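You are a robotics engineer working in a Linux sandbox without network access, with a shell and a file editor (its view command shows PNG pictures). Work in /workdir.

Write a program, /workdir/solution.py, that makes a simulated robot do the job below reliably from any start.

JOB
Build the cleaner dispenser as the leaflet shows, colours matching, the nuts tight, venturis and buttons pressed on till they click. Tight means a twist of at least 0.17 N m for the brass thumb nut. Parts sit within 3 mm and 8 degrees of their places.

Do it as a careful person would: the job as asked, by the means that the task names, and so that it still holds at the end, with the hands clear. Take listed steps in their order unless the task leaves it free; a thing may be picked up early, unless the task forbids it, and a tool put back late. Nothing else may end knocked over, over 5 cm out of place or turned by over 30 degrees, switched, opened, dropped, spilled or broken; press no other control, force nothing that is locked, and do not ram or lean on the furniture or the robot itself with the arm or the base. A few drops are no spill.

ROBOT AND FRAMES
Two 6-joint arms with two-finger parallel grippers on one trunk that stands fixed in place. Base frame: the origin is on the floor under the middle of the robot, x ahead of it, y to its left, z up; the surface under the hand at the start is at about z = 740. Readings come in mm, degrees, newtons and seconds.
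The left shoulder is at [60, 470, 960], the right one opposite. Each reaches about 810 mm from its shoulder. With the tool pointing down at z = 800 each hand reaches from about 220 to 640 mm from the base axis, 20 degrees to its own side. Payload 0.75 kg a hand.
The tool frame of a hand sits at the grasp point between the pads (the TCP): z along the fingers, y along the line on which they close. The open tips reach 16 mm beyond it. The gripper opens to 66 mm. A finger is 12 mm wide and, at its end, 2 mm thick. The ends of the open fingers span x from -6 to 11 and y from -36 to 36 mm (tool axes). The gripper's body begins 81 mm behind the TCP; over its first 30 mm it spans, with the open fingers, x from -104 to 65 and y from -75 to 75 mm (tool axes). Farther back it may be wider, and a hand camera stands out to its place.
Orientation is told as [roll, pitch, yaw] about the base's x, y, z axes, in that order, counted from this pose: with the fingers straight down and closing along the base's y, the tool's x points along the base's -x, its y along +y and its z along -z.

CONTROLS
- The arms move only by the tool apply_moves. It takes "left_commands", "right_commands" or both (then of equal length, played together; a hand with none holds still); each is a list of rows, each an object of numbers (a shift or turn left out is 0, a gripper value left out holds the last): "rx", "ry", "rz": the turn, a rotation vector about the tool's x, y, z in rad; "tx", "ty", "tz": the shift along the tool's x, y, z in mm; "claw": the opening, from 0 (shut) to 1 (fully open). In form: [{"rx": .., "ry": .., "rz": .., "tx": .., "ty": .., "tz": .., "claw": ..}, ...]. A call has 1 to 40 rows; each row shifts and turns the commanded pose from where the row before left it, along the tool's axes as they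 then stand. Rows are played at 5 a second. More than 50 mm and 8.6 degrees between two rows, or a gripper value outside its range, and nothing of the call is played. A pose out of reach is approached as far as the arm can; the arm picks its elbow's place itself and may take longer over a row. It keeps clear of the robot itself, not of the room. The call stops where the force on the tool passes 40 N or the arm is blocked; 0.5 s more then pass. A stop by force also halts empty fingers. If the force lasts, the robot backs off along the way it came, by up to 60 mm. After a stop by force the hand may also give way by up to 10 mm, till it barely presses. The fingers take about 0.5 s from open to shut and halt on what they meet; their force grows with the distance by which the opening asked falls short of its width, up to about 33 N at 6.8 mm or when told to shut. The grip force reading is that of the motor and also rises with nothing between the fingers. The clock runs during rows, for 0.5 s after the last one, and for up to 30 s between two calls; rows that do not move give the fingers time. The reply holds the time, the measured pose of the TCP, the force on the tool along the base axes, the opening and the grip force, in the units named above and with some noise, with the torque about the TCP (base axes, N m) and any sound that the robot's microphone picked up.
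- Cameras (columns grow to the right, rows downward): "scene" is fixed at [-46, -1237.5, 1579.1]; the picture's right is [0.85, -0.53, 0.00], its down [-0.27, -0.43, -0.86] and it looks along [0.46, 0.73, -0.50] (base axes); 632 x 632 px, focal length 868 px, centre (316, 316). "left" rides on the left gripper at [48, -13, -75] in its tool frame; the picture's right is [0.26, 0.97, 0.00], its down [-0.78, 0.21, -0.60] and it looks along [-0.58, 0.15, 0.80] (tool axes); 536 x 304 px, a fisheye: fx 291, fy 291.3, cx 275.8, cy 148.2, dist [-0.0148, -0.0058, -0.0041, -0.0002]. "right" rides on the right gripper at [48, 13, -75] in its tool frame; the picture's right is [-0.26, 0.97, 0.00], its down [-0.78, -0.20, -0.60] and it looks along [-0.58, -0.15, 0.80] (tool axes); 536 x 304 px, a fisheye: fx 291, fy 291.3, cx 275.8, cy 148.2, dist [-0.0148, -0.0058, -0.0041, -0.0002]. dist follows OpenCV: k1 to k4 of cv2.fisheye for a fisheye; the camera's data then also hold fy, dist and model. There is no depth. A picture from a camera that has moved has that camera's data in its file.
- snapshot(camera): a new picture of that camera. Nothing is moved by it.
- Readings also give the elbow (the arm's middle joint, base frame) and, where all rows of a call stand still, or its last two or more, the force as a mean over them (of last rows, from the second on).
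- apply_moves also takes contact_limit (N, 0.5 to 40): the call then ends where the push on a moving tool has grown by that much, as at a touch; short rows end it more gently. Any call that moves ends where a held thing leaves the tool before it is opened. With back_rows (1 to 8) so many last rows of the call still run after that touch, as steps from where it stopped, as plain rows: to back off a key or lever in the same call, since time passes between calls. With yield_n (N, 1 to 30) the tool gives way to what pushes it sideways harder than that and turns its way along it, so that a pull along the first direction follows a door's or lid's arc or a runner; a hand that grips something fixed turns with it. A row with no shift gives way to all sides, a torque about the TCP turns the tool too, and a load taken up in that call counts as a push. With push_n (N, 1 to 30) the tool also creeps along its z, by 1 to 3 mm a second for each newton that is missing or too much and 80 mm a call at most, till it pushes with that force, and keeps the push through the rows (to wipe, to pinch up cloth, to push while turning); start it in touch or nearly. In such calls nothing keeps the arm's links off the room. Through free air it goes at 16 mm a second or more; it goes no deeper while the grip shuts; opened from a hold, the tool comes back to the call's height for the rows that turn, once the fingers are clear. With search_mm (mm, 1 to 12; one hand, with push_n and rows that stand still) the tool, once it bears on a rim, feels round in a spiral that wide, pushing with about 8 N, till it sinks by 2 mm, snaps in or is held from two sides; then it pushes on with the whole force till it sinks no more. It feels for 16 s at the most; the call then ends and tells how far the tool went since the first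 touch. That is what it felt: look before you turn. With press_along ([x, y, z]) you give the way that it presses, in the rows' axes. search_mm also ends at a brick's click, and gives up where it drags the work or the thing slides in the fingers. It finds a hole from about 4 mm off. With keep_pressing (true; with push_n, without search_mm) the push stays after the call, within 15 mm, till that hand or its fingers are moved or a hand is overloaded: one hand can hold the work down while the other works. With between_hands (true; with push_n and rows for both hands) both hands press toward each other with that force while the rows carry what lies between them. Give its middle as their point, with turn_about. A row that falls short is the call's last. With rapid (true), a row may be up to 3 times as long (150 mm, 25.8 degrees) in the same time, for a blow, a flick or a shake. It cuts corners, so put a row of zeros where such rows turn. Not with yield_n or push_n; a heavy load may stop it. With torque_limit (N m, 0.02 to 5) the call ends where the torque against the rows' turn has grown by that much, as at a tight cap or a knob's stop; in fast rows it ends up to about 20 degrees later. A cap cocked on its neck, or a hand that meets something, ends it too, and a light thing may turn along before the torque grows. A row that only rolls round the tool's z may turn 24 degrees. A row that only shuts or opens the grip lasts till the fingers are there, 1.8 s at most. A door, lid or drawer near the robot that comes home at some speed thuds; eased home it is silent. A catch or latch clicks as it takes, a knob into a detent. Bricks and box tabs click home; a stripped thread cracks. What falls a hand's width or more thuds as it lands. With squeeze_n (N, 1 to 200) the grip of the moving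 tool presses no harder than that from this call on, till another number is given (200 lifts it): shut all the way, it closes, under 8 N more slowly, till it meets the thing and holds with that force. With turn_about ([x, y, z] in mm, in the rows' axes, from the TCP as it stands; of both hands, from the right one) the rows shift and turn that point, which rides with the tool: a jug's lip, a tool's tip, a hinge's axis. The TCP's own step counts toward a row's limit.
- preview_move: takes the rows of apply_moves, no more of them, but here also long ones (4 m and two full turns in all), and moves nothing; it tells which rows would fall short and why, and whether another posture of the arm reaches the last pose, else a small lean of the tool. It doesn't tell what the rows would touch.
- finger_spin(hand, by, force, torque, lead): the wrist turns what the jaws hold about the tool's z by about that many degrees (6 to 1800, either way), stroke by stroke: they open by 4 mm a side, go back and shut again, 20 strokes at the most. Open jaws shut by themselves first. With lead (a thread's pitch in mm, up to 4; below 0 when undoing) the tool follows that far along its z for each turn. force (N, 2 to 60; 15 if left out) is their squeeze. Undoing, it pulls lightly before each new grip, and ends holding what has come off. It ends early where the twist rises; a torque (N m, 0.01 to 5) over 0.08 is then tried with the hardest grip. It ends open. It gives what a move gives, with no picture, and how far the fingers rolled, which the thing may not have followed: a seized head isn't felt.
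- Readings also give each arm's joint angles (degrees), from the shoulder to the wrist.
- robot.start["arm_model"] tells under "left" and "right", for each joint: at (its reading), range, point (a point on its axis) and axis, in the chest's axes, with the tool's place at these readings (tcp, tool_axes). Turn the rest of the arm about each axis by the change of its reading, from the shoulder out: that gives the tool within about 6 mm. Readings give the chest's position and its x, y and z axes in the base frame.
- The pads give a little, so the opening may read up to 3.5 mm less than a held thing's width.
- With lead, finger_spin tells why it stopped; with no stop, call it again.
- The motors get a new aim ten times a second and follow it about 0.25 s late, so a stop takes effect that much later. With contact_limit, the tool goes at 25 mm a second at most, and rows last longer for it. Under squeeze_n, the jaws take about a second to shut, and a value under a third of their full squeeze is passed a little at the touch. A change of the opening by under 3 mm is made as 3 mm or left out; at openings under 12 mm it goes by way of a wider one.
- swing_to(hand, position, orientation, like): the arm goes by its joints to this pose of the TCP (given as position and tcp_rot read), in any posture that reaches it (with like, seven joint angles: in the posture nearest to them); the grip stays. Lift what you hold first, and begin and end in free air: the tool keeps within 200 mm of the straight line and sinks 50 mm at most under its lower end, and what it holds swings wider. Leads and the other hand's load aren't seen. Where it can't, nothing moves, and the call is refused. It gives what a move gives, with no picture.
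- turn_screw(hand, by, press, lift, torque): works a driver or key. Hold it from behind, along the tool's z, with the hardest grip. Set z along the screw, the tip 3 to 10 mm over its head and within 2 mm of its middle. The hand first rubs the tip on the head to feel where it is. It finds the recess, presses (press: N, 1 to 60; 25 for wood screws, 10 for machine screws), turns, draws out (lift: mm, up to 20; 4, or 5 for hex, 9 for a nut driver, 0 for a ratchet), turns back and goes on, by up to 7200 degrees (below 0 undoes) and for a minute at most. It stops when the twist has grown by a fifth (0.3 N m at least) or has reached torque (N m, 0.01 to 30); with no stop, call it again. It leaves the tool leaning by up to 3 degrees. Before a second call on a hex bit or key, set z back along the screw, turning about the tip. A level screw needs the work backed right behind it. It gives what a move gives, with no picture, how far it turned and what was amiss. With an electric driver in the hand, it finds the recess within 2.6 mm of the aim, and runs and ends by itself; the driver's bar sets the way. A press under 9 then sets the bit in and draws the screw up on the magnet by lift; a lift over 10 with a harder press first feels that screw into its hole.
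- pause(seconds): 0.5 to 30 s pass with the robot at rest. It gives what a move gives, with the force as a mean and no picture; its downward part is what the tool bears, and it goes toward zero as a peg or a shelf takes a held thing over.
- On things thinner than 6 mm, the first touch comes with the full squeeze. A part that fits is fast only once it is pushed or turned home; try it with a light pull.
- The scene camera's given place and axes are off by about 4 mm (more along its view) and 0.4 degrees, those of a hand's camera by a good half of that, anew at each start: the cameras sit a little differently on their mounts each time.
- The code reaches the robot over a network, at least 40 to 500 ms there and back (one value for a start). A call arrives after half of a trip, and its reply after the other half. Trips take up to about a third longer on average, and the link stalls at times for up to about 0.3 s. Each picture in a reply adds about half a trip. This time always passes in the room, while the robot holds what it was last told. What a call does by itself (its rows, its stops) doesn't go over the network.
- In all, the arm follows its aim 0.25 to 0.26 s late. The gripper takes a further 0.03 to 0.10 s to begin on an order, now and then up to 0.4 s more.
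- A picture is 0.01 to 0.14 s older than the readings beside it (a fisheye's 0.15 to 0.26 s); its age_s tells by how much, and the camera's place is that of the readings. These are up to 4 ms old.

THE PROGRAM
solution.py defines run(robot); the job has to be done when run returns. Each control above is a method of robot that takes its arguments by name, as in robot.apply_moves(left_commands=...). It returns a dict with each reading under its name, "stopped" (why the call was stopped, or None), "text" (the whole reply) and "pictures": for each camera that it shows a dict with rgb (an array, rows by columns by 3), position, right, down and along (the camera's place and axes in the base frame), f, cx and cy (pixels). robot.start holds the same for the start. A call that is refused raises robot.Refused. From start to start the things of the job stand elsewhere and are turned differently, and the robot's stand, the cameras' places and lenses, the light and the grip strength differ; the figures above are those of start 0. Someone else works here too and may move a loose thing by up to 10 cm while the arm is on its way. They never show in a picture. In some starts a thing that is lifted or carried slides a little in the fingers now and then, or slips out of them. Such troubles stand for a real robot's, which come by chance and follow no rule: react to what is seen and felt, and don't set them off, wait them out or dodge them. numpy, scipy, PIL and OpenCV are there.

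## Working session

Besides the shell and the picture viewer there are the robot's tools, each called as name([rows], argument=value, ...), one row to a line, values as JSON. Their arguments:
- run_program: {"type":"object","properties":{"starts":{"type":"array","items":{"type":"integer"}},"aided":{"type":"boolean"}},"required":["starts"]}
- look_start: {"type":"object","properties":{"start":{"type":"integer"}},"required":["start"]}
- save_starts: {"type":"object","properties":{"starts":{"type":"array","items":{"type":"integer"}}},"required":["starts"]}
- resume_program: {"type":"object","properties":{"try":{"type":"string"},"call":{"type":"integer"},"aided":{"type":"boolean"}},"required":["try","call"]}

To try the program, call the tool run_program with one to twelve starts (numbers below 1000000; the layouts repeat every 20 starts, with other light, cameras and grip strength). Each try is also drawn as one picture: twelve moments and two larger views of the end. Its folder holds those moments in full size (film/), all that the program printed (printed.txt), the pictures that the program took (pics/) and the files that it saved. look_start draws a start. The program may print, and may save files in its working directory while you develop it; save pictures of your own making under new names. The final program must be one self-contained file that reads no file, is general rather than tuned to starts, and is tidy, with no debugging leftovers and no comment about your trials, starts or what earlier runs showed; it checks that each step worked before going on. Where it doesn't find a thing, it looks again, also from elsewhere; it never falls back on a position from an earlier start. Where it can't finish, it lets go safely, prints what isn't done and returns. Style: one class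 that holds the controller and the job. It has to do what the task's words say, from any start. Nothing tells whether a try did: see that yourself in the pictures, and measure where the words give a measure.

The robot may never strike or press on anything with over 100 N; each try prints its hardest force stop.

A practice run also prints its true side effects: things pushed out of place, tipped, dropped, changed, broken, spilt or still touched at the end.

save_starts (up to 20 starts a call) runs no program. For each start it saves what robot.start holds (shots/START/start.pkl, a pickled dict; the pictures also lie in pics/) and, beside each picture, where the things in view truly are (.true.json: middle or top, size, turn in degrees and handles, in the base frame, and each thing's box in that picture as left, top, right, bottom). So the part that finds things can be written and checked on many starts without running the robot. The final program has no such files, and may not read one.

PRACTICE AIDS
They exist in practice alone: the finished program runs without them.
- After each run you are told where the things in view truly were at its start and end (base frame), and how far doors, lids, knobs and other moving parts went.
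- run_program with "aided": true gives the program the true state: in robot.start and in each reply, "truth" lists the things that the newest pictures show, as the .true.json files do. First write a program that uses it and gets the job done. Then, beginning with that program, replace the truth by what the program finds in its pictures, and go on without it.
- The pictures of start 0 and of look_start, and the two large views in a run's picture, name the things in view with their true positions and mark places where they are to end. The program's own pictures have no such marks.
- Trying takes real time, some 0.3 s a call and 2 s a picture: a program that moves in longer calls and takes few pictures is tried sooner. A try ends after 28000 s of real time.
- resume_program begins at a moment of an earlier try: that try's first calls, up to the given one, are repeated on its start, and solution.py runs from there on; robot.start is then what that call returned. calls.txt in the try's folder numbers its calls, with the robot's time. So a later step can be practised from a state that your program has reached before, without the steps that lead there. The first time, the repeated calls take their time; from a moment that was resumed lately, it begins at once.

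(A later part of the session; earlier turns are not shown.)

```bash
cd /workdir; cat src/d_arm.py src/d_grasp.py src/e_core.py
```

```text
# ---------------------------------------------------------------- arms

JOINTS = [0, 1, 3, 4, 5, 6]
STIFFNESS = np.array([43.0, 265.0, 227.0, 10.0, 37.0, 10.4])
FRICTION = np.radians([0.24, 0.8, 0.5, 0.12, 0.15, 0.38])
LEAST_STEP = np.radians([0.04, 0.05, 0.08, 0.1, 0.1, 0.15])
WRIST = 200.0
REACH = 597.0
FULL_OPENING = 66.0
CALIBRATION_VIEWS = [(300, 5, 0, 0), (240, 10, 35, 0), (220, 25, -15, 35), (200, 15, 25, -45), (190, 30, 40, 0)]
OFFSETS, STAND, MOUNT, PLAY = (slice(k, k + 6) for k in (0, 6, 12, 18))
ARM_DOUBT = np.r_[np.radians([1.5, 1.5, 2, 2.5, 2.5, 2.5]), [1.0] * 3, [0.002] * 3,
                  [1.5, 1.5, 2.5], [0.005] * 3, [0.5] * 3, [0.002] * 3]


def read_pose(reply, hand):
    return pose(tool_axes(reply[hand + "_tcp_rot"]), reply[hand + "_position"])


def make_arm(start, hand, slot):
    model = start["arm_model"][hand]
    chest = np.array([0.0, 0.0, round(start["chest position"][2])])
    points = np.array(model["point"])[JOINTS] + chest
    tool = pose(Rotation.from_matrix(np.transpose(model["tool_axes"])).as_matrix(), model["tcp"] + chest)
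    mount = inverse(read_pose(start, hand)) @ make_view(start["pictures"][hand]).read
    home = np.radians(model["at"])[JOINTS]
    return SimpleNamespace(
        hand=hand, side=1 if hand == "left" else -1, slot=slot, home=home, limits=np.radians(model["range"])[JOINTS],
        points=points, axes=unit(np.array(model["axis"])[JOINTS]), home_tool=tool, shoulder=points[1],
        mount=mount, offsets=np.zeros(6), stand=np.eye(4), play=np.eye(4),
        angles=home, aim=home, opening=FULL_OPENING, held=None, grasp=None, balance=np.zeros(3),
        lag=np.radians([0, 0.5, 0.1, 0, 0, 0]), friction=FRICTION.copy())


def links(arm, angles):
    """The tool's pose, and each joint's axis and a point on it."""
    frame, axes, points = np.eye(4), np.empty((6, 3)), np.empty((6, 3))
    for k in range(6):
        axes[k], points[k] = frame[:3, :3] @ arm.axes[k], carry(frame, arm.points[k])
        rotation = turn(arm.axes[k] * (angles[k] - arm.home[k]))
        frame = frame @ pose(rotation, arm.points[k] - rotation @ arm.points[k])
    return frame @ arm.home_tool, axes, points


def solve_angles(arm, tool, angles):
    for _ in range(40):
        frame, axes, points = links(arm, angles)
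        miss = np.r_[tool[:3, 3] - frame[:3, 3], 300 * turn_vector(tool[:3, :3] @ frame[:3, :3].T)]
        if np.linalg.norm(miss) < 0.003:
            break
        slopes = np.vstack([np.cross(axes, frame[:3, 3] - points).T, 300 * axes.T])
        step = np.linalg.solve(slopes.T @ slopes + 4 * np.eye(6), slopes.T @ miss)
        angles = angles + step * min(1, 0.3 / np.abs(step).max())
    return angles


def joint_sag(arm, angles, force=(0, 0, 0)):
    """How far each joint's aim must lead it to bear the arm and to exert a force at the fingers."""
    tool, axes, points = links(arm, angles)
    loads = [(2, 7.85 * UP, (points[1] + 2 * points[2]) / 3), (3, 7.26 * UP, (points[2] + points[4]) / 2),
             (6, 9.32 * UP, points[5] + tool[:3, :3] @ [-8, 0, -25]), (6, force, carry(tool, [3, 0, 12]))]
    torque = sum((np.arange(6) < count) * (axes * np.cross(place - points, load)).sum(1) for count, load, place in loads)
    return torque / 1000 / STIFFNESS


def wrist_of(tool):
    return tool[:3, 3] - WRIST * tool[:3, 2]


def stretch(arm, tool):
    return float(np.linalg.norm(wrist_of(tool) - arm.shoulder))


def bearing(arm, point):
    return heading(np.asarray(point)[:2] - arm.shoulder[:2])


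def leaning(azimuth, tilt):
    """The tool's axes with the fingers down, leaning by tilt toward azimuth and closing across it."""
    return about_z(azimuth) @ turn([0, -np.radians(tilt), 0]) @ FINGERS_DOWN


def drawn_in(arm, tool):
    """The pose shifted toward the shoulder, if it is out of reach."""
    outward = wrist_of(tool) - arm.shoulder
    return shift(*-unit(outward) * max(0.0, np.linalg.norm(outward) - REACH - 3)) @ tool


def between(start, end, step, degrees):
    """Poses from start to end, the wrist going straight."""
    rotation = turn_vector(end[:3, :3] @ start[:3, :3].T)
    length = max(np.linalg.norm(end[:3, 3] - start[:3, 3]) / step, np.degrees(np.linalg.norm(rotation)) / degrees)
    path = []
    for share in np.linspace(0, 1, int(length) + 2)[1:]:
        axes = turn(rotation * share) @ start[:3, :3]
        path.append(pose(axes, (1 - share) * wrist_of(start) + share * wrist_of(end) + WRIST * axes[:, 2]))
    return path


def rows_between(start, end):
    step = pose_twist(inverse(start) @ end)
    count = int(max(np.linalg.norm(step[:3]) / 49, np.degrees(np.linalg.norm(step[3:])) / 8.4)) + 1
    return [dict(zip(("tx", "ty", "tz", "rx", "ry", "rz"),
                     map(float, np.r_[turn(-step[3:] * k / count) @ step[:3], step[3:]] / count))) for k in range(count)]


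def sense_of(travel):
    """Which way each joint slides; 0 where it should stay."""
    return np.sign(travel) * np.clip(np.abs(travel) / LEAST_STEP - 1, 0, 1)


def aim_for(arm, angles, sense, force=(0, 0, 0)):
    return angles + joint_sag(arm, angles, force) + arm.lag + arm.friction * sense


def pressing_aim(arm, angles, force):
    """The aim with which the fingers press down with a force, over and above the joints' friction."""
    load = joint_sag(arm, angles, -1.1 * force * UP) - joint_sag(arm, angles)
    return aim_for(arm, angles, np.clip(load / arm.friction, -1, 1)) + load


def raised(arm, tool, height, at):
    """A pose higher up, leaning out about a point of the tool, so that no joint sticks on the way down."""
    point = carry(tool, at)
    lean = turn(about_z(bearing(arm, point)) @ [0, -np.radians(0.13 * height), 0])
    return pose(lean, point + height * UP - lean @ point) @ tool


def viewpoint(arm, point, distance, tilt=0.0, swerve=0.0, spin=0.0, sight=26.0):
    """A tool pose within reach from which the camera sees a point between the open fingers."""
    line = np.array([-np.sin(np.radians(sight)), 0, np.cos(np.radians(sight))])
    for lean in np.arange(tilt, 50, 2.5):
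        axes = leaning(bearing(arm, point) + swerve, lean) @ about_z(spin)
        tool = pose(axes, point - axes @ (distance * line + arm.mount[:3, 3] * [1, 0, 1]))
        if stretch(arm, tool) <= REACH - 5:
            break
    return drawn_in(arm, tool)


def upright_angles(arm, tool):
    """A first guess of the joints for a pose, elbow up and wrist unwound."""
    azimuth = bearing(arm, wrist_of(tool))
    return np.radians([-arm.side * azimuth, 20, 65, 0, 80, arm.side * wrap(heading(tool[:3, 1]) - 90 - azimuth)])


# ---------------------------------------------------------------- grasps

PAD = np.array([3.6, 0.0, 12.0])
ANY_WAY = range(0, 360, 15)
# Where the fingers close on a part: axis, lowest height of the tips, width, azimuths, whether the faces are flat, and a cost.
GRIPS = {
    "chassis": [((0, -28.7), 12.5, 19.4, (90, 270), True, 0)],
    "venturi": [((0, 0), 6, 20, (90, 270), True, 0), ((0, 0), 21.5, 17, ANY_WAY, False, 3)],
    "tip": [((0, 0), 13.3, 15, ANY_WAY, False, 0)], "piston": [((0, 0), 36, 9.6, ANY_WAY, False, 0)],
    "cover": [((0, 0), 2.5, 52, (0, 180), True, 0)], "nut": [((0, 0), 4, NUT_WIDTH, ANY_WAY, False, 0)],
    "spring": [((0, 0), 8, 16.4, ANY_WAY, False, 0)], "button": [((0, 0), 6, 30.7, ANY_WAY, False, 0)]}
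# Where the fingertips press on a part: height, opening and azimuths.
PRESS_POINTS = {"venturi": (20, 21.5, (0, 180)), "button": (17.5, 10, ANY_WAY)}
FINGERTIP = np.array([3.6, 0.0, 17.2])
HAND_BOXES = np.array([[(-35, -75, -220), (35, 75, -81)], [(-104, -28, -130), (0, 28, -81)], [(33, -30, -100), (66, 30, -67)]], float)
HAND_CORNERS = np.array([corner for box in HAND_BOXES for corner in product(*box.T)])


def grasps_of(kind):
    """Every pose of the tool on a part that is worth trying."""
    for (at, low, width, azimuths, flat, cost), tilt in product(GRIPS[kind], range(0, 61, 4)):
        for azimuth in azimuths:
            axes = leaning(azimuth, tilt)
            point = np.r_[at, low - ((FINGER_CONTOUR[1:3] - PAD) @ axes[2]).min()]
            yield SimpleNamespace(frame=pose(axes, point - axes @ PAD), point=point, width=width, flat=flat, tilt=tilt, cost=cost)


def room_for(width):
    return min(width + 13, FULL_OPENING)


def hand_gap(points, opening):
    """How near points in the tool's frame come to the hand."""
    x, y, depth = points[:, 0], np.abs(points[:, 1]) - opening / 2, 17.3 - points[:, 2]
    finger = np.max([-depth, -y, 0.92 * (y - 2.5 - 0.43 * depth), y - 27, 0.94 * (-x - 1.5 - 0.357 * depth),
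                     x - 8.8 - 0.2 * depth - 8 * (depth > 55), np.abs(x) - 30], 0)
    boxes = np.maximum(HAND_BOXES[:, :1] - points, points - HAND_BOXES[:, 1:]).max(2)
    return min(finger.min(), boxes.min())


def box_gap(points, solid):
    """How far points in a solid's frame lie outside the box around it."""
    return np.linalg.norm(np.maximum(np.maximum(solid.low - points, points - solid.high), 0), axis=-1).min()


def lowest_point(tool, opening):
    tips = [finger_points(FINGER_CONTOUR, side, opening) for side in (-1, 1)]
    return carry(tool, np.vstack(tips + [HAND_CORNERS]))[:, 2].min()


def strain(arm, tool):
    """How awkward a pose is for an arm; infinite if it is out of reach."""
    twisted = abs(wrap(heading(tool[:3, 1]) - 90 - bearing(arm, wrist_of(tool))))
    tilt = angle_between(tool[:3, 2], -UP)
    if stretch(arm, tool) > REACH - 4 or twisted > 130 or tilt > 62:
        return np.inf
    return (tilt / 15) ** 2 + (twisted / 50) ** 2 + max(0.0, stretch(arm, tool) - REACH + 14) / 10


def hover_over(tool):
    return shift(0, 0, 16) @ tool @ shift(0, 0, -26)


def alike(thing, frame):
    """The poses in which a thing looks as it does in this one."""
    turns = ANY_WAY if thing.kind in ROUND_KINDS else (0, 180) if thing.kind == "cover" else (0,)
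    return [frame @ pose(about_z(degrees), [0, 0, 0]) for degrees in turns]


def levelled(frame, height=TABLE):
    return standing(*frame[:2, 3], heading(frame[:3, 0]), height)


class Assembler:
    """Drives both arms, keeps track of the parts and builds the dispenser."""

    def __init__(self, robot):
        self.robot = robot
        self.arms = [make_arm(robot.start, hand, 24 * k) for k, hand in enumerate(("left", "right"))]
        self.left, self.right = self.arms
        self.things = make_things(2 * len(ARM_DOUBT))
        self.chassis, self.rack, self.cover = self.things[:3]
        self.doubt = np.diag(np.r_[ARM_DOUBT, ARM_DOUBT, np.zeros(6 * len(self.things))] ** 2)
        self.heard = ""
        self.upset = False
        self.take_readings(robot.start)

    # ------------------------------------------------------------ moving

    def call(self, control, **arguments):
        try:
            reply = getattr(self.robot, control)(**arguments)
        except self.robot.Refused as refusal:
            raise RuntimeError(f"{control} was refused: {refusal}") from refusal
        self.heard += reply["text"]
        self.take_readings(reply)
        return reply

    def take_readings(self, reply):
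        for arm in self.arms:
            if arm.hand + "_position" in reply:
                near = np.radians(reply[arm.hand + "_joint angles"])[JOINTS]
                self.note_angles(arm, solve_angles(arm, read_pose(reply, arm.hand), near))
                arm.opening, arm.torque = reply[arm.hand + "_gripper_width"], reply[arm.hand + "_torque"]

    def note_angles(self, arm, angles):
        """What was learnt about the arm's play holds less, the farther the arm has gone since."""
        kept = np.exp(-max(0.0, np.linalg.norm((angles - arm.angles) * [1, 0.6, 0.4, 0.5, 0.5, 0.4]) - 0.002) / 0.5)
        play = np.arange(len(self.doubt))[arm.slot:][PLAY]
        self.doubt[play] *= kept
        self.doubt[:, play] *= kept
        self.doubt[play, play] += (1 - kept ** 2) * ARM_DOUBT[PLAY] ** 2
        arm.play, arm.angles = twist_pose(kept * pose_twist(arm.play)), angles

    def tool(self, arm):
        """Where the tool truly is."""
        return arm.stand @ links(arm, arm.angles + arm.offsets)[0] @ arm.play

    def angles_for(self, arm, tool, near):
        goal = drawn_in(arm, inverse(arm.stand) @ tool @ inverse(arm.play))
        return solve_angles(arm, goal, near + arm.offsets) - arm.offsets

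    def swing(self, arm, aim, wait=True):
        """Gives the joints an aim outright, which is more exact than rows are."""
        frame = links(arm, aim)[0]
        angles = Rotation.from_matrix(frame[:3, :3] @ FINGERS_DOWN).as_euler("xyz", degrees=True)
        stopped = self.call("swing_to", hand=arm.hand, position=frame[:3, 3].tolist(), orientation=angles.tolist(),
                            like=np.insert(np.degrees(aim), 2, 0).tolist())["stopped"]
        if wait:
            self.call("pause", seconds=0.5)
        arm.aim = arm.angles if stopped else aim
        return stopped

    def play_aims(self, arm, aims, rest=1, opening=None, **options):
        """Plays joint aims as rows. Tells why the call stopped, or None."""
        frames = [links(arm, aim)[0] for aim in [arm.aim] + aims]
        rows = [row for start, end in zip(frames, frames[1:]) for row in rows_between(start, end)]
        rows += [{"tx": 0.0} for _ in range(rest)]
        if opening is not None:
            rows[0]["claw"] = float(np.clip(opening / FULL_OPENING, 0, 1))
        for first in range(0, len(rows), 40):
            reply = self.call("apply_moves", **{arm.hand + "_commands": rows[first:first + 40]}, **options)
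            if reply["stopped"] or "out of reach" in reply["text"]:
                arm.aim = arm.angles
                return reply["stopped"] or "out of reach"
        arm.aim = aims[-1] if aims else arm.aim
        return None

    def glide(self, arm, *waypoints, step=30.0, force=(0, 0, 0), **options):
        """Takes the tool through true poses, leading each joint by its sag, its friction and the force to exert."""
        corners, angles, aims = (self.tool(arm),) + waypoints, arm.angles, []
        paths = [between(start, end, step, 7.0) for start, end in zip(corners, corners[1:])]
        paths[-1][-1:] = between(([corners[-2]] + paths[-1])[-2], corners[-1], step / 3, 2.5)
        for path in paths:
            steps = [angles]
            for tool in path:
                steps.append(self.angles_for(arm, tool, steps[-1]))
            for k, angles in enumerate(steps):
                sense = sense_of(steps[min(k + 2, len(path))] - steps[max(0, min(k - 1, len(path) - 3))])
                aims.append(aim_for(arm, angles, sense, force) if k else aim_for(arm, angles, 0.7 * sense))
        return self.play_aims(arm, aims, **options)

    def settle(self, arm, goal, learning=0.0):
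        """Goes a short way to a true pose; in free air, the lag of the joints is learnt from what is missed."""
        before, angles = arm.angles, self.angles_for(arm, goal, arm.angles)
        stopped = self.swing(arm, aim_for(arm, angles, sense_of(angles - before)))
        if not stopped and np.abs(angles - arm.angles).max() < np.radians(3):
            slid = np.sign(arm.angles - before) * (np.abs(arm.angles - before) > LEAST_STEP)
            lead = arm.aim - aim_for(arm, arm.angles, slid)
            unexplained = learning * (lead - np.clip(lead, -arm.friction, arm.friction) * (slid == 0))
            arm.lag = arm.lag + 0.9 * unexplained
            arm.friction = np.clip(arm.friction + 0.1 * unexplained * slid, 0.6 * FRICTION, 1.6 * FRICTION)
        return stopped

    def miss(self, arm, goal, at):
        return carry(goal, at) - carry(self.tool(arm), at)

    def lead_in(self, arm, goal, at):
        """The pose from which every joint slides to the goal."""
        angles = self.angles_for(arm, raised(arm, goal, 10, at), upright_angles(arm, goal)) + np.radians([0.4, 0, 0, 0.45, 0, 0.6])
        return arm.stand @ links(arm, angles + arm.offsets)[0] @ arm.play

    def align(self, arm, goal, at, within):
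        """Comes down to a pose again and again, till a point of the tool is where it should be."""
        for attempt in range(6):
            start = self.lead_in(arm, goal, at)
            if np.linalg.norm(self.miss(arm, start, at)) > 16:
                self.insist(self.glide(arm, start))
            else:
                angles = self.angles_for(arm, start, arm.angles)
                self.insist(self.swing(arm, aim_for(arm, angles, sense_of(angles - arm.angles)), wait=False))
            self.insist(self.settle(arm, goal, learning=0.5))
            if np.linalg.norm(self.miss(arm, goal, at) * [1, 1, 0.5]) <= within * (1 + 0.15 * attempt):
                break

    def relax(self, arm):
        """Takes all push off the tool."""
        self.swing(arm, aim_for(arm, arm.angles, 0))

    def set_fingers(self, arm, opening, **options):
        return self.play_aims(arm, [], rest=4, opening=opening, **options)
```

```bash
cd /workdir; cat src/f_sense.py src/g_plan.py
```

```text
    # ------------------------------------------------------------ keeping track

    def known(self):
        return [thing for thing in self.things if thing.frame is not None]

    def place_of(self, thing):
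        """The pose of a thing, or of the tool of an arm, in the base frame."""
        if thing is None:
            return np.eye(4)
        return self.tool(thing) if hasattr(thing, "hand") else self.place_of(thing.holder) @ thing.frame

    def slopes_of(self, thing):
        """How a thing or a tool moves in the base frame with each of the unknowns."""
        slopes = np.zeros((6, len(self.doubt)))
        if thing is None:
            return slopes
        own = slopes[:, thing.slot:]
        if hasattr(thing, "hand"):
            _, axes, points = links(thing, thing.angles + thing.offsets)
            own[:, OFFSETS] = np.vstack([np.cross(points, axes).T, axes.T])
            own[:, STAND], own[:, PLAY] = adjoint(shift(*thing.shoulder)), adjoint(self.tool(thing))
            return slopes
        own[:, :6] = adjoint(self.place_of(thing.holder) @ shift(*thing.frame[:3, 3]))
        return slopes + self.slopes_of(thing.holder)

    def camera(self, arm):
        return self.tool(arm) @ arm.mount

    def put_down(self, thing, holder, frame, spread, about=None):
        """Notes where a thing is on its holder, and how unsure that is (mm and degrees, about a point)."""
        thing.holder, thing.frame = holder, frame
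        own = slice(thing.slot, thing.slot + 6)
        lever = adjoint(shift(*(np.zeros(3) if about is None else about - frame[:3, 3])))
        self.doubt[own] = self.doubt[:, own] = 0
        self.doubt[own, own] = lever @ variances(spread) @ lever.T

    def lose(self, thing):
        if thing.frame is not None:
            thing.last, thing.holder, thing.frame = self.place_of(thing)[:3, 3], None, None

    def loosen(self, thing, spread):
        own = slice(thing.slot, thing.slot + 6)
        self.doubt[own, own] += variances(spread)

    def correct(self, change):
        for arm in self.arms:
            own = change[arm.slot:]
            arm.offsets = arm.offsets + own[OFFSETS]
            arm.stand = shift(*arm.shoulder) @ twist_pose(own[STAND]) @ shift(*-arm.shoulder) @ arm.stand
            arm.mount, arm.play = arm.mount @ twist_pose(own[MOUNT]), arm.play @ twist_pose(own[PLAY])
        for thing in self.known():
            own = change[thing.slot:]
            thing.frame = pose(turn(own[3:6]) @ thing.frame[:3, :3], thing.frame[:3, 3] + own[:3])

    def absorb(self, slopes, prior, result, keep_doubt=False):
        """Takes a fitted outline into the estimate of the arms and the things."""
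        shared = self.doubt @ slopes.T
        self.correct(shared @ np.linalg.solve(prior, result.twist))
        if not keep_doubt:
            self.doubt -= shared @ np.linalg.solve(np.eye(6) + result.information @ prior, result.information) @ shared.T
            self.doubt = (self.doubt + self.doubt.T) / 2

    # ------------------------------------------------------------ looking

    def look(self, arm):
        """A picture of the hand's camera, its fingers masked and its colours balanced on the table's."""
        view = make_view(self.call("snapshot", camera=arm.hand)["pictures"][arm.hand])
        view.arm, view.hidden = arm, finger_mask(view, inverse(arm.mount), arm.opening)
        pixels = np.mgrid[8:view.size[0] - 8:12, 8:view.size[1] - 8:12].reshape(2, -1).T.astype(float)
        ground = self.on_level(view, pixels, TABLE)
        bare = is_shown(view, pixels) & (render(view, self.bodies(view), pixels, UP)[1] < 0) & on_table(ground)
        if bare.sum() > 40:
            arm.balance = np.median(tone(colours_at(view.rgb, pixels[bare])), 0) - tone(np.array(COLOURS["table"]))
        view.balance = arm.balance
        view.paints = paints_in(view)
        return view

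    def on_level(self, view, pixels, height):
        """Where the sight lines of pixels meet a level plane."""
        camera = self.camera(view.arm)
        lines = sight_lines(view, pixels) @ camera[:3, :3].T
        return camera[:3, 3] + lines * (camera[2, 3] - height) / np.maximum(-lines[..., 2:], 1e-3)

    def bodies(self, view):
        from_base = inverse(self.camera(view.arm))
        return [(thing.solid, from_base @ self.place_of(thing)) for thing in self.known()]

    def sight_slopes(self, view, thing):
        """How a thing moves before the camera with each of the unknowns."""
        slopes = adjoint(inverse(self.camera(view.arm))) @ (self.slopes_of(thing) - self.slopes_of(view.arm))
        slopes[:, view.arm.slot:][:, MOUNT] -= np.eye(6)
        return slopes

    def match(self, view, thing):
        """Fits a thing's outline in a picture, near where it is thought to be."""
        number = [other is thing for other in self.known()].index(True)
        bodies, slopes = self.bodies(view), self.sight_slopes(view, thing)
        lever = adjoint(bodies[number][1] @ shift(*thing.solid.middle))
        prior = slopes @ self.doubt @ slopes.T + lever @ variances(PICTURE_NOISE) @ lever.T
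        group = [number] + [k for k, other in enumerate(self.known()) if other.holder is thing and other.fitted]
        result = fit(view, bodies, group, self.camera(view.arm)[2, :3], prior)
        if result is None or result.surprise > 40:
            return None
        result.slopes, result.prior = slopes, prior
        result.moved = np.linalg.norm(np.linalg.solve(lever, result.twist) * [1, 1, 1, 200, 200, 200])
        return result

    def measure(self, view, thing, least=0.4, support=9):
        """Learns from a thing's outline in a picture. Gives the fit, or None if it was not seen."""
        for first in (True, False):
            result = self.match(view, thing)
            if result is None or result.quality < least or result.support < support:
                return None
            again = first and result.moved > 6
            self.absorb(result.slopes, result.prior, result, keep_doubt=again)
            if not again:
                return result

    def remeasure(self, view, thing, spread):
        """Measures a thing that may have shifted by about so much; it is taken to have only where that fits better."""
        stayed, doubt = self.match(view, thing), self.doubt.copy()
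        self.loosen(thing, spread)
        shifted = self.match(view, thing)
        if shifted is None or shifted.quality < (1.15 * stayed.quality + 0.02 if stayed else 0.4):
            self.doubt = doubt
        return self.measure(view, thing)

    def measure_fingers(self, view):
        """Learns from the fingers' outline how the camera sits on the hand."""
        arm, hidden = view.arm, view.hidden
        slopes = np.zeros((6, len(self.doubt)))
        slopes[:, arm.slot:][:, MOUNT] = -np.eye(6)
        prior = slopes @ self.doubt @ slopes.T + variances([0.1] * 3 + [0.03] * 3)
        view.hidden = np.zeros_like(hidden)
        result = fit_outline(view, lambda move: finger_edges(view, move @ inverse(arm.mount), arm.opening), prior)
        if result is not None and result.quality > 0.4:
            self.absorb(slopes, prior, result)
        view.hidden = finger_mask(view, inverse(arm.mount), arm.opening)
        return result

    # ------------------------------------------------------------ finding

    def spot_chassis(self, view):
        """Tries the chassis on each pair of its coloured labels or rings."""
        marks = {colour: [middle for _, middle in blobs_in(view.paints[colour] & ~view.hidden, 15)] for _, colour, _ in CHANNELS}
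        from_base, guesses = inverse(self.camera(view.arm)), []
        for (start, first, _), (end, second, _) in combinations(CHANNELS, 2):
            for ends, (row, height) in product(product(marks[first], marks[second]), ((LABEL_ROW, PLATE_TOP), (VALVE_ROW, VALVE_TOP))):
                a, b = self.on_level(view, np.array(ends), TABLE + height)
                if abs(np.linalg.norm(b - a) / (end - start) - 1) < 0.2 and on_table(a):
                    frame = standing(*(a + b)[:2] / 2, heading(b - a)) @ shift(-(start + end) / 2, -row, 0)
                    mask = (silhouette(view, self.chassis.solid, from_base @ frame) > 0) & ~view.hidden
                    guesses.append(((mask & view.paints["steel"]).sum() / (mask.sum() + 1000), frame))
        before = self.chassis.frame, self.doubt.copy()
        for _, frame in sorted(guesses, key=lambda guess: -guess[0])[:3]:
            self.put_down(self.chassis, None, frame, [15, 15, 0.1, 0.05, 0.05, 5])
            if self.measure(view, self.chassis, 0.55, 80):
                return True
        self.chassis.frame, self.doubt = before
        return False

    def find_chassis(self, arm):
        """Finds the chassis afresh, looking first where it last was."""
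        near = (530, 0, TABLE) if self.chassis.frame is None else carry(self.chassis.frame, [0, -20, 0])
        for point, angles in [(near, (0, 0, 0)), (near, (10, 30, 0)), (near, (10, -30, 0))] + list(self.survey_spots(arm)):
            view = self.look_at(arm, point, 320, *angles)
            self.measure_fingers(view)
            if self.spot_chassis(view):
                return
        raise RuntimeError("the chassis is not to be seen")

    def covered(self, view, things, paint=None):
        from_base = inverse(self.camera(view.arm))
        return sum((silhouette(view, thing.solid, from_base @ self.place_of(thing), paint) for thing in things),
                   np.zeros(view.hidden.shape)) > 0

    def lay_on_blob(self, view, thing, rest, blob, middle, unsure):
        """The pose in which a resting thing's silhouette best fills a patch of its colour, and how well (0 to 1)."""
        from_base = inverse(self.camera(view.arm))
        centre = carry(rest, thing.solid.middle)

        def lay(pixel, yaw):
            frame = standing(*self.on_level(view, pixel, TABLE + centre[2])[:2], yaw) @ shift(-centre[0], -centre[1], 0) @ rest
            return frame, silhouette(view, thing.solid, from_base @ frame)

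        if not 0.3 < blob.sum() / (lay(middle, 45)[1].sum() + 1) < 3 or not on_table(lay(middle, 0)[0][:3, 3]):
            return None, 0.0
        evidence = np.where(blob, 1, np.where(unsure, 0, -1)).astype(np.float32)
        period = 180 if thing.kind in ("cover", "rack") else 360
        yaws = [0] if thing.kind in ROUND_KINDS and abs(rest[2, 2]) > 0.5 else np.arange(0, period, period / 24)
        for step in (period / 72, period / 216, 0):
            tries = [best_overlap(evidence, lay(middle, yaw)[1]) + (yaw,) for yaw in yaws]
            move, _, yaw = max(tries, key=lambda one: one[1])
            middle, yaws = middle + move, [yaw] if len(yaws) == 1 else yaw + step * np.arange(-1, 2)
        frame, mask = lay(middle, yaw)
        shown = (mask > 0) & (blob | ~unsure)
        whole = is_shown(view, project(view, carry(from_base @ frame, thing.solid.skin)), 0).mean()
        return frame, (shown & blob).sum() / (shown | blob).sum() * min(1.0, whole / 0.8, shown.sum() / (0.6 * mask.sum() + 1))

    def spot_parts(self, view, tumbled):
        """Looks for the missing things in the patches of their colours that nothing known accounts for."""
        for colour in dict.fromkeys(thing.colour for thing in self.things[1:] if thing.frame is None):
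            paint, known = paint_of(colour), self.known()
            taken = view.hidden | grown(self.covered(view, known, paint), 3)
            unsure = taken | self.covered(view, known) | sum(view.paints[name] for name in HUES if name != paint).astype(bool)
            rivals = {thing.kind: thing for thing in self.things[1:] if paint_of(thing.colour) == paint}.values()
            brink = grown(np.pad(view.hidden[1:-1, 1:-1], 1, constant_values=True), 2)
            for blob, middle in blobs_in(view.paints[colour] & ~taken, 40):
                if paint != "plain" and len(rivals) > 1 and (blob & brink).any():
                    continue
                guesses = [self.lay_on_blob(view, thing, shift(0, 0, 3 * (thing.kind == "tip")), blob, middle, unsure) + (thing,)
                           for thing in rivals if paint != "plain" or thing.colour == colour]
                if tumbled and max(guess[1] for guess in guesses) < 0.8:
                    guesses += [self.lay_on_blob(view, thing, rest, blob, middle, unsure) + (thing,)
                                for _, _, thing in guesses for rest in TUMBLED.get(thing.kind, [])]
                guesses = [(self.outline_quality(view, thing, frame) * overlap * (1.15 if frame[2, 2] > 0.5 else 1), frame, thing)
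                           for frame, overlap, thing in guesses if overlap > 0.55]
                if guesses:
                    _, frame, like = max(guesses, key=lambda guess: guess[0])
                    self.adopt(view, like.kind, paint, frame)

    def outline_quality(self, view, thing, frame):
        seen = inverse(self.camera(view.arm)) @ frame
        lever = adjoint(inverse(self.camera(view.arm)) @ shift(*carry(frame, thing.solid.middle)))
        prior = lever @ variances(table_spread(thing, frame)) @ lever.T
        result = fit(view, [(thing.solid, seen)] + self.bodies(view), [0], self.camera(view.arm)[2, :3], prior)
        return result.quality if result else 0.0

    def adopt(self, view, kind, paint, frame):
        for thing in self.things:
            if thing.frame is None and thing.kind == kind and paint_of(thing.colour) == paint:
                self.put_down(thing, None, frame, table_spread(thing, frame), carry(frame, thing.solid.middle))
                if not self.measure(view, thing, 0.5):
                    thing.frame = None
                return

    def share_shown(self, view, thing):
        """The share of a thing's place in a picture that has its colour; not a number if too little of it is in sight."""
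        others = [other for other in self.known() if other is not thing and other is not thing.holder and other.kind != "rack"]
        due = self.covered(view, [thing])
        free = due & ~view.hidden & ~self.covered(view, others)
        return view.paints[thing.colour][free].mean() if free.sum() > max(50, 0.4 * due.sum()) else np.nan

    def review(self, view, *measured, needed=False):
        """Forgets the loose things that are gone, measures the given ones and looks for those that are missing."""
        for thing in self.known():
            if thing.holder is None and thing is not self.chassis and self.share_shown(view, thing) < 0.2:
                self.lose(thing)
        for thing in measured:
            if thing.frame is not None and not self.measure(view, thing) and needed:
                self.lose(thing)
        self.spot_parts(view, self.upset)

    def look_at(self, arm, point, distance, *angles):
        self.travel(arm, viewpoint(arm, np.asarray(point, float), distance, *angles), None if arm.held else FULL_OPENING)
        return self.look(arm)

    def survey_spots(self, arm):
        """Points of an arm's side of the table to look at, and how to turn the hand; later rounds look from elsewhere."""
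        spots = [(420, 170), (580, 200), (640, 330), (470, 330)] if arm.side > 0 else [(400, -270), (560, -270), (640, -420), (480, -440)]
        for angles in ((0, 0, 0), (15, 35, 0), (15, -35, 0)):
            for x, y in spots + [(330, 0), (520, 0), (280, 250 * arm.side)] * any(angles):
                yield (x, y, TABLE), angles

    def calibrate(self, arm, views):
        """Learns from the chassis and the fingers how an arm and its camera truly stand."""
        self.take_turn(arm)
        for distance, tilt, swerve, spin in views:
            view = self.look_at(arm, carry(self.chassis.frame, 20 * UP), distance, tilt, swerve * arm.side, spin)
            self.measure_fingers(view)
            if not self.measure(view, self.chassis, 0.5, 60) and not self.spot_chassis(view):
                self.find_chassis(arm)

    def survey(self, arm, wanted, at_least=0):
        """Looks over an arm's side of the table till the wanted things are found."""
        for number, (point, angles) in enumerate(self.survey_spots(arm)):
            if number >= at_least and all(thing.frame is not None for thing in wanted):
                return
            self.upset |= number > 10
            self.review(self.look_at(arm, point, 280, *angles), *[thing for thing in self.known() if thing.holder is None])
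    # ------------------------------------------------------------ planning

    def obstacles(self, without=()):
        """The surface points of what lies about, and the middle and size of each thing."""
        things = [thing for thing in self.known() if not hasattr(thing.holder, "hand") and not any(thing is other for other in without)]
        return [(carry(self.place_of(thing), thing.solid.skin), carry(self.place_of(thing), thing.solid.middle), thing.solid.extent)
                for thing in things]

    def gaps(self, tool, opening, obstacles, load=None):
        """How near the hand, with its load, comes to the table and to each obstacle."""
        gaps, from_base = [lowest_point(tool, opening) - TABLE], inverse(tool)
        for points, middle, extent in obstacles:
            if np.linalg.norm(middle - tool[:3, 3]) < extent + 170:
                points = carry(from_base, points)
                gaps.append(hand_gap(points, opening))
                if load is not None:
                    gaps.append(box_gap(carry(inverse(load.frame), points), load.solid))
        return np.array(gaps)

    def pose_cost(self, arm, tool, width, obstacles):
        """How awkward and how tight a pose is for gripping or letting go."""
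        cost = strain(arm, tool)
        if cost < np.inf:
            gaps = self.gaps(tool, room_for(width), obstacles)
            cost += np.inf if gaps.min() < 0.4 else (np.maximum(6 - gaps, 0) ** 2).sum() / 5
        return cost

    def best_release(self, arm, thing, frame, goal, width, obstacles):
        """The cost and the turn with which a thing, held like this, is best put in a place."""
        return min(((self.pose_cost(arm, place @ inverse(frame), width, obstacles), place) for place in alike(thing, goal)),
                   key=lambda option: option[0])

    def choose_grasp(self, arm, thing, goal, without=()):
        """The best grasp for taking a thing to a goal, or None."""
        here, now, later = self.place_of(thing), self.obstacles(without), self.obstacles((thing, *without))
        releases, best = {}, None
        for number, grasp in enumerate(grasps_of(thing.kind)):
            if strain(arm, here @ grasp.frame) + grasp.cost >= (best.cost if best else np.inf):
                continue
            key = grasp.tilt if thing.kind in ROUND_KINDS else number
            if key not in releases:
                releases[key] = self.best_release(arm, thing, inverse(grasp.frame), goal, grasp.width, later)[0]
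            grasp.cost += releases[key] + self.pose_cost(arm, here @ grasp.frame, grasp.width, now)
            if grasp.cost < (best.cost if best else np.inf):
                best = grasp
        return best

    def choose_arm(self, thing, goal):
        """The arm with the best grasp, and that grasp."""
        options = [(arm, self.choose_grasp(arm, thing, goal)) for arm in self.arms]
        return min(options, key=lambda option: option[1].cost if option[1] else np.inf)

    def free_places(self, arm, thing, avoid, target=None):
        """Places on the table for a thing, clear of the others and of some points, the roomiest and nearest first."""
        here = self.place_of(thing)
        points = np.vstack([points for points, _, _ in self.obstacles([thing])] + [avoid])
        spots = np.mgrid[230:640:15, -600:420:15].reshape(2, -1).T
        yaw = -90.0 if thing.kind in ("venturi", "cover") else 0.0
        outline = carry(standing(0, 0, yaw), thing.solid.skin)[::7, :2]
        room = cKDTree(points[:, :2]).query(spots[:, None] + outline, distance_upper_bound=60)[0].min(1)
        away = np.linalg.norm(spots - arm.shoulder[:2], axis=1)
        cost = np.linalg.norm(spots - (here[:2, 3] if target is None else target), axis=1) / 6 - np.minimum(room, 45)
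        usable = np.flatnonzero((room > 18) & (away > 300) & (away < REACH - 20))
        return [standing(*spots[k], yaw) for k in usable[cost[usable].argsort()][:12]]
```

```bash
cd /workdir; cat src/h_handle.py src/i_job.py
```

```text
    # ------------------------------------------------------------ handling

    def insist(self, stopped):
        if stopped:
            raise RuntimeError(stopped)

    def persist(self, step, *arguments):
        """Does a step, taking it up again after each setback."""
        for tries_left in range(7, -1, -1):
            try:
                return step(*arguments)
            except RuntimeError as setback:
                print(f"setback: {setback}")
                self.recover()
                if not tries_left:
                    raise

    def recover(self):
        """Notes what has slipped from the fingers and lifts the hands off the work."""
        self.call("pause", seconds=0.5)
        for arm in self.arms:
            if arm.held and arm.opening < arm.grasp.width - 5:
                self.lose(arm.held)
                arm.held, self.upset = None, True
            tool = self.tool(arm)
            if tool[2, 3] < TABLE + 110:
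                self.glide(arm, shift(0, 0, 25) @ tool, step=15)

    def travel(self, arm, goal, opening=None):
        """Goes up, across and down to a pose, only as high as the things on the way ask for."""
        start, obstacles, load = self.tool(arm), self.obstacles(), arm.held
        width = max(arm.opening, opening or 0)
        angles = self.angles_for(arm, goal, upright_angles(arm, goal))
        corners = [start, goal]
        if abs(angles[5] - arm.angles[5]) > np.radians(120):
            corners.insert(1, links(arm, (angles + arm.angles) / 2 + arm.offsets)[0])
        for level in range(25, 130, 20) if load else (115,):
            raised_corners = []
            for tool in corners:
                low = min(lowest_point(tool, width), carry(tool @ load.frame, load.solid.skin)[:, 2].min() if load else np.inf)
                raised_corners.append(shift(0, 0, max(0.0, TABLE + level - low)) @ tool)
            path = [tool for ends in zip(raised_corners, raised_corners[1:]) for tool in between(*ends, 15, 6)]
            if all(self.gaps(tool, width, obstacles, load).min() > 14 for tool in path):
                break
        waypoints = [tool for tool in raised_corners if not any(np.allclose(tool, end) for end in (start, goal))]
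        self.insist(self.glide(arm, *waypoints, goal, rest=2, opening=opening))

    def approach(self, arm, goal, at, opening=None):
        """Travels to a pose in free air, and learns there how the joints lag."""
        self.travel(arm, self.lead_in(arm, goal, at), opening)
        self.insist(self.settle(arm, goal, learning=0.85))

    def park(self, arm):
        self.travel(arm, pose(leaning(-20 * arm.side, 0), [320, 430 * arm.side, 950]), FULL_OPENING)

    def arm_for(self, thing):
        return self.left if thing.kind in LEFT_HAND_KINDS else self.right

    def take_turn(self, arm):
        """Sends the other arm out of the way."""
        other = self.arms[arm is self.left]
        if self.tool(other)[1, 3] * other.side < 400 or self.tool(other)[2, 3] < 900:
            self.park(other)

    def seek(self, thing):
        """Looks for a missing thing around where it last was, and then all over the table."""
        arm = self.arm_for(thing)
        for distance, angles in ((230, (0, 0, 0)), (320, (10, 30, 0)), (320, (10, -30, 0))):
            if thing.frame is None and thing.last is not None:
                self.take_turn(arm)
                self.review(self.look_at(arm, np.r_[thing.last[:2], TABLE], distance, *angles))
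        for looker in (arm, self.arms[arm is self.left]):
            if thing.frame is None:
                self.take_turn(looker)
                self.survey(looker, [thing])
        if thing.frame is None:
            for other in self.known():
                if other.holder is None and paint_of(other.colour) == paint_of(thing.colour) != "plain":
                    self.lose(other)
            raise RuntimeError(f"a {thing.kind} is not to be found")

    def pick(self, arm, thing, grasp):
        """Takes a thing after a last look at it."""
        expected = self.place_of(thing)
        self.approach(arm, hover_over(expected @ grasp.frame), PAD, room_for(grasp.width))
        self.loosen(thing, table_spread(thing, expected) * np.array([0.5, 0.5, 0, 0.5, 0.5, 0.4]))
        self.review(self.look(arm), thing, needed=True)
        if thing.frame is None or np.linalg.norm(pose_twist(inverse(expected) @ self.place_of(thing)) * [1, 1, 1, 50, 50, 50]) > 12:
            raise RuntimeError(f"the {thing.kind} is not where it was")
        self.align(arm, self.place_of(thing) @ grasp.frame, PAD, 1.5)
        frame = inverse(self.tool(arm)) @ self.place_of(thing)
        self.set_fingers(arm, 0)
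        if not -4.5 < arm.opening - grasp.width < 2:
            self.set_fingers(arm, room_for(grasp.width))
            self.lose(thing)
            raise RuntimeError(f"the fingers did not close on the {thing.kind}")
        point = carry(frame, grasp.point)
        across = frame[:3, :3] @ grasp.frame[:3, 1] if grasp.flat else unit([0, 1, 0] - frame[1, 2] * frame[:3, 2])
        axes = turn(np.cross(across, [0, 1, 0])) @ frame[:3, :3]
        arm.held, arm.grasp = thing, grasp
        spin = 2.5 if thing.kind not in ROUND_KINDS and not grasp.flat else 0.4
        self.put_down(thing, arm, pose(axes, point * [1, 0, 1] - axes @ grasp.point), [0.8, 0.25, 0.8, spin, 2, spin], point)

    def let_go(self, arm, holder, frame, spread):
        """Opens the fingers, notes where the thing should now be and lifts the hand off it."""
        thing, arm.held = arm.held, None
        self.put_down(thing, holder, frame, spread, carry(frame, thing.solid.middle))
        self.set_fingers(arm, room_for(arm.grasp.width))
        self.lift_off(arm)

    def lift_off(self, arm):
        tool = self.tool(arm)
        self.glide(arm, shift(0, 0, 12) @ tool, hover_over(tool), step=15, rest=2)

    def inspect(self, arm):
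        """Looks at how the held thing sits, which may have slid."""
        view = self.look(arm)
        self.remeasure(view, arm.held, [3, 0.3, 3, 1, 8, 1])
        return view

    def set_down(self, arm, place):
        """Puts the held thing on the table."""
        thing = arm.held
        place = self.best_release(arm, thing, thing.frame, place, arm.grasp.width, self.obstacles())[1]
        self.travel(arm, shift(0, 0, 22) @ place @ inverse(thing.frame))
        self.inspect(arm)
        goal = shift(0, 0, -0.5) @ place @ inverse(thing.frame)
        self.insist(self.glide(arm, self.lead_in(arm, goal, PAD)))
        self.settle(arm, goal)
        frame = levelled(self.place_of(thing))
        self.let_go(arm, None, frame, table_spread(thing, frame))
        self.review(self.look(arm), thing)

    def move_aside(self, arm, thing, avoid, target=None):
        for place in self.free_places(arm, thing, avoid, target):
            grasp = self.choose_grasp(arm, thing, place)
            if grasp:
                self.pick(arm, thing, grasp)
                return self.set_down(arm, place)
        raise RuntimeError(f"no way to move the {thing.kind}")

    # ------------------------------------------------------------ making room

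    def swept(self, thing, goal):
        """The points that a thing passes over on its way to a goal."""
        start = self.place_of(thing)
        change = wrap(heading(goal[:3, 0]) - heading(start[:3, 0]))
        return np.vstack([carry(standing(*start[:2, 3] + share * (goal - start)[:2, 3], heading(start[:3, 0]) + share * change),
                                thing.solid.skin[::3]) for share in np.linspace(0, 1, 12)])

    def in_the_way(self, zone, margin, mover):
        tree = cKDTree(zone[:, :2])
        return [thing for thing in self.known() if thing.holder is None and thing.kind not in ("chassis", "rack") and thing is not mover
                and tree.query(carry(thing.frame, thing.solid.skin)[:, :2])[0].min() < margin]

    def clear_way(self, mover, goal, margin):
        """Puts aside whatever a thing would meet on its way to a goal."""
        zone = self.swept(mover, goal)
        while True:
            for thing in self.things:
                self.seek(thing)
            blockers = self.in_the_way(zone, margin, mover)
            if not blockers:
                return
            thing = min(blockers, key=lambda blocker: blocker.frame[0, 3])
            self.take_turn(self.arm_for(thing))
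            self.move_aside(self.arm_for(thing), thing, zone)

    def draw_chassis_near(self):
        """Drags the chassis to where both arms reach it from above."""
        chassis, goal = self.chassis, standing(*BUILD_PLACE, -90)
        for attempt in range(4):
            off = pose_twist(inverse(goal) @ chassis.frame)
            if np.linalg.norm(off * [1, 0.7, 0, 0, 0, 35]) < 10 + 4 * attempt:
                return
            self.clear_way(chassis, goal, 16)
            arm, grasp = self.choose_arm(chassis, goal)
            self.take_turn(arm)
            self.travel(arm, shift(0, 0, 15) @ hover_over(chassis.frame @ grasp.frame), room_for(grasp.width))
            if self.measure(self.look(arm), chassis):
                self.drag_chassis(arm, grasp, goal)
            self.find_chassis(arm)
        raise RuntimeError("the chassis does not come to its place")

    def drag_chassis(self, arm, grasp, goal):
        self.insist(self.glide(arm, self.lead_in(arm, self.chassis.frame @ grasp.frame, PAD)))
        self.settle(arm, self.chassis.frame @ grasp.frame)
        self.set_fingers(arm, 0)
        grip = inverse(self.chassis.frame) @ self.tool(arm)
        for force in DRAGGING_FORCES:
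            way = (goal @ grip - self.tool(arm))[:3, 3] * [1, 1, 0]
            if self.glide(arm, goal @ grip, step=15, force=force * unit(way), rest=3):
                break
            if np.linalg.norm(self.miss(arm, goal @ grip, PAD)[:2]) < 6:
                break
        self.chassis.frame = levelled(self.tool(arm) @ inverse(grip))
        self.relax(arm)
        self.set_fingers(arm, room_for(grasp.width))

    def draw_cover_near(self):
        """Rakes the cover in with the open fingers till it can be taken from above."""
        arm, cover = self.right, self.cover
        for _ in range(4):
            self.lose(cover)
            self.seek(cover)
            outward = (cover.frame[:3, 3] - arm.shoulder) * [1, 1, 0]
            if np.linalg.norm(outward) < REACH - 8:
                return self.clear_way(cover, cover.frame, 12)
            across = cover.frame[:3, 1] * np.sign(cover.frame[:3, 1] @ outward)
            pull = np.linalg.norm(outward) - REACH + 20
            self.clear_way(cover, shift(*-pull * across) @ cover.frame, 18)
            self.take_turn(arm)
            self.rake(arm, across, pull)
        raise RuntimeError("the cover does not come within reach")

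    def rake(self, arm, across, pull):
        cover = self.cover

        def behind(gap, tilt):
            return pose(leaning(heading(across), tilt), cover.frame[:3, 3] + (cover.solid.high[1] + gap) * across + 7 * UP) @ shift(*-FINGERTIP)

        tilt = min(range(8, 60, 2), key=lambda tilt: strain(arm, behind(24, tilt)))
        touching = 5 + 7 * np.tan(np.radians(tilt + 11))
        self.approach(arm, raised(arm, behind(touching + 8, tilt), 30, FINGERTIP), FINGERTIP, FULL_OPENING)
        self.loosen(cover, [1.5, 1.5, 0, 0, 0, 1])
        self.review(self.look(arm), cover, needed=True)
        if cover.frame is None:
            raise RuntimeError("the cover is not where it was")
        self.align(arm, behind(touching + 8, tilt), FINGERTIP, 2.5)
        self.glide(arm, behind(touching - pull, tilt), step=10, rest=3)
        tool = self.tool(arm)
        cover.frame = shift(*across * (across @ (tool - behind(touching, tilt))[:3, 3])) @ cover.frame
        self.glide(arm, shift(*8 * across + 25 * UP) @ tool, step=10)

    def get_ready(self):
        for arm in self.arms:
            self.relax(arm)
            self.park(arm)
        self.find_chassis(self.left)
        for arm in self.arms:
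            self.calibrate(arm, CALIBRATION_VIEWS)
            self.survey(arm, [thing for thing in self.things if self.arm_for(thing) is arm], 3)
```

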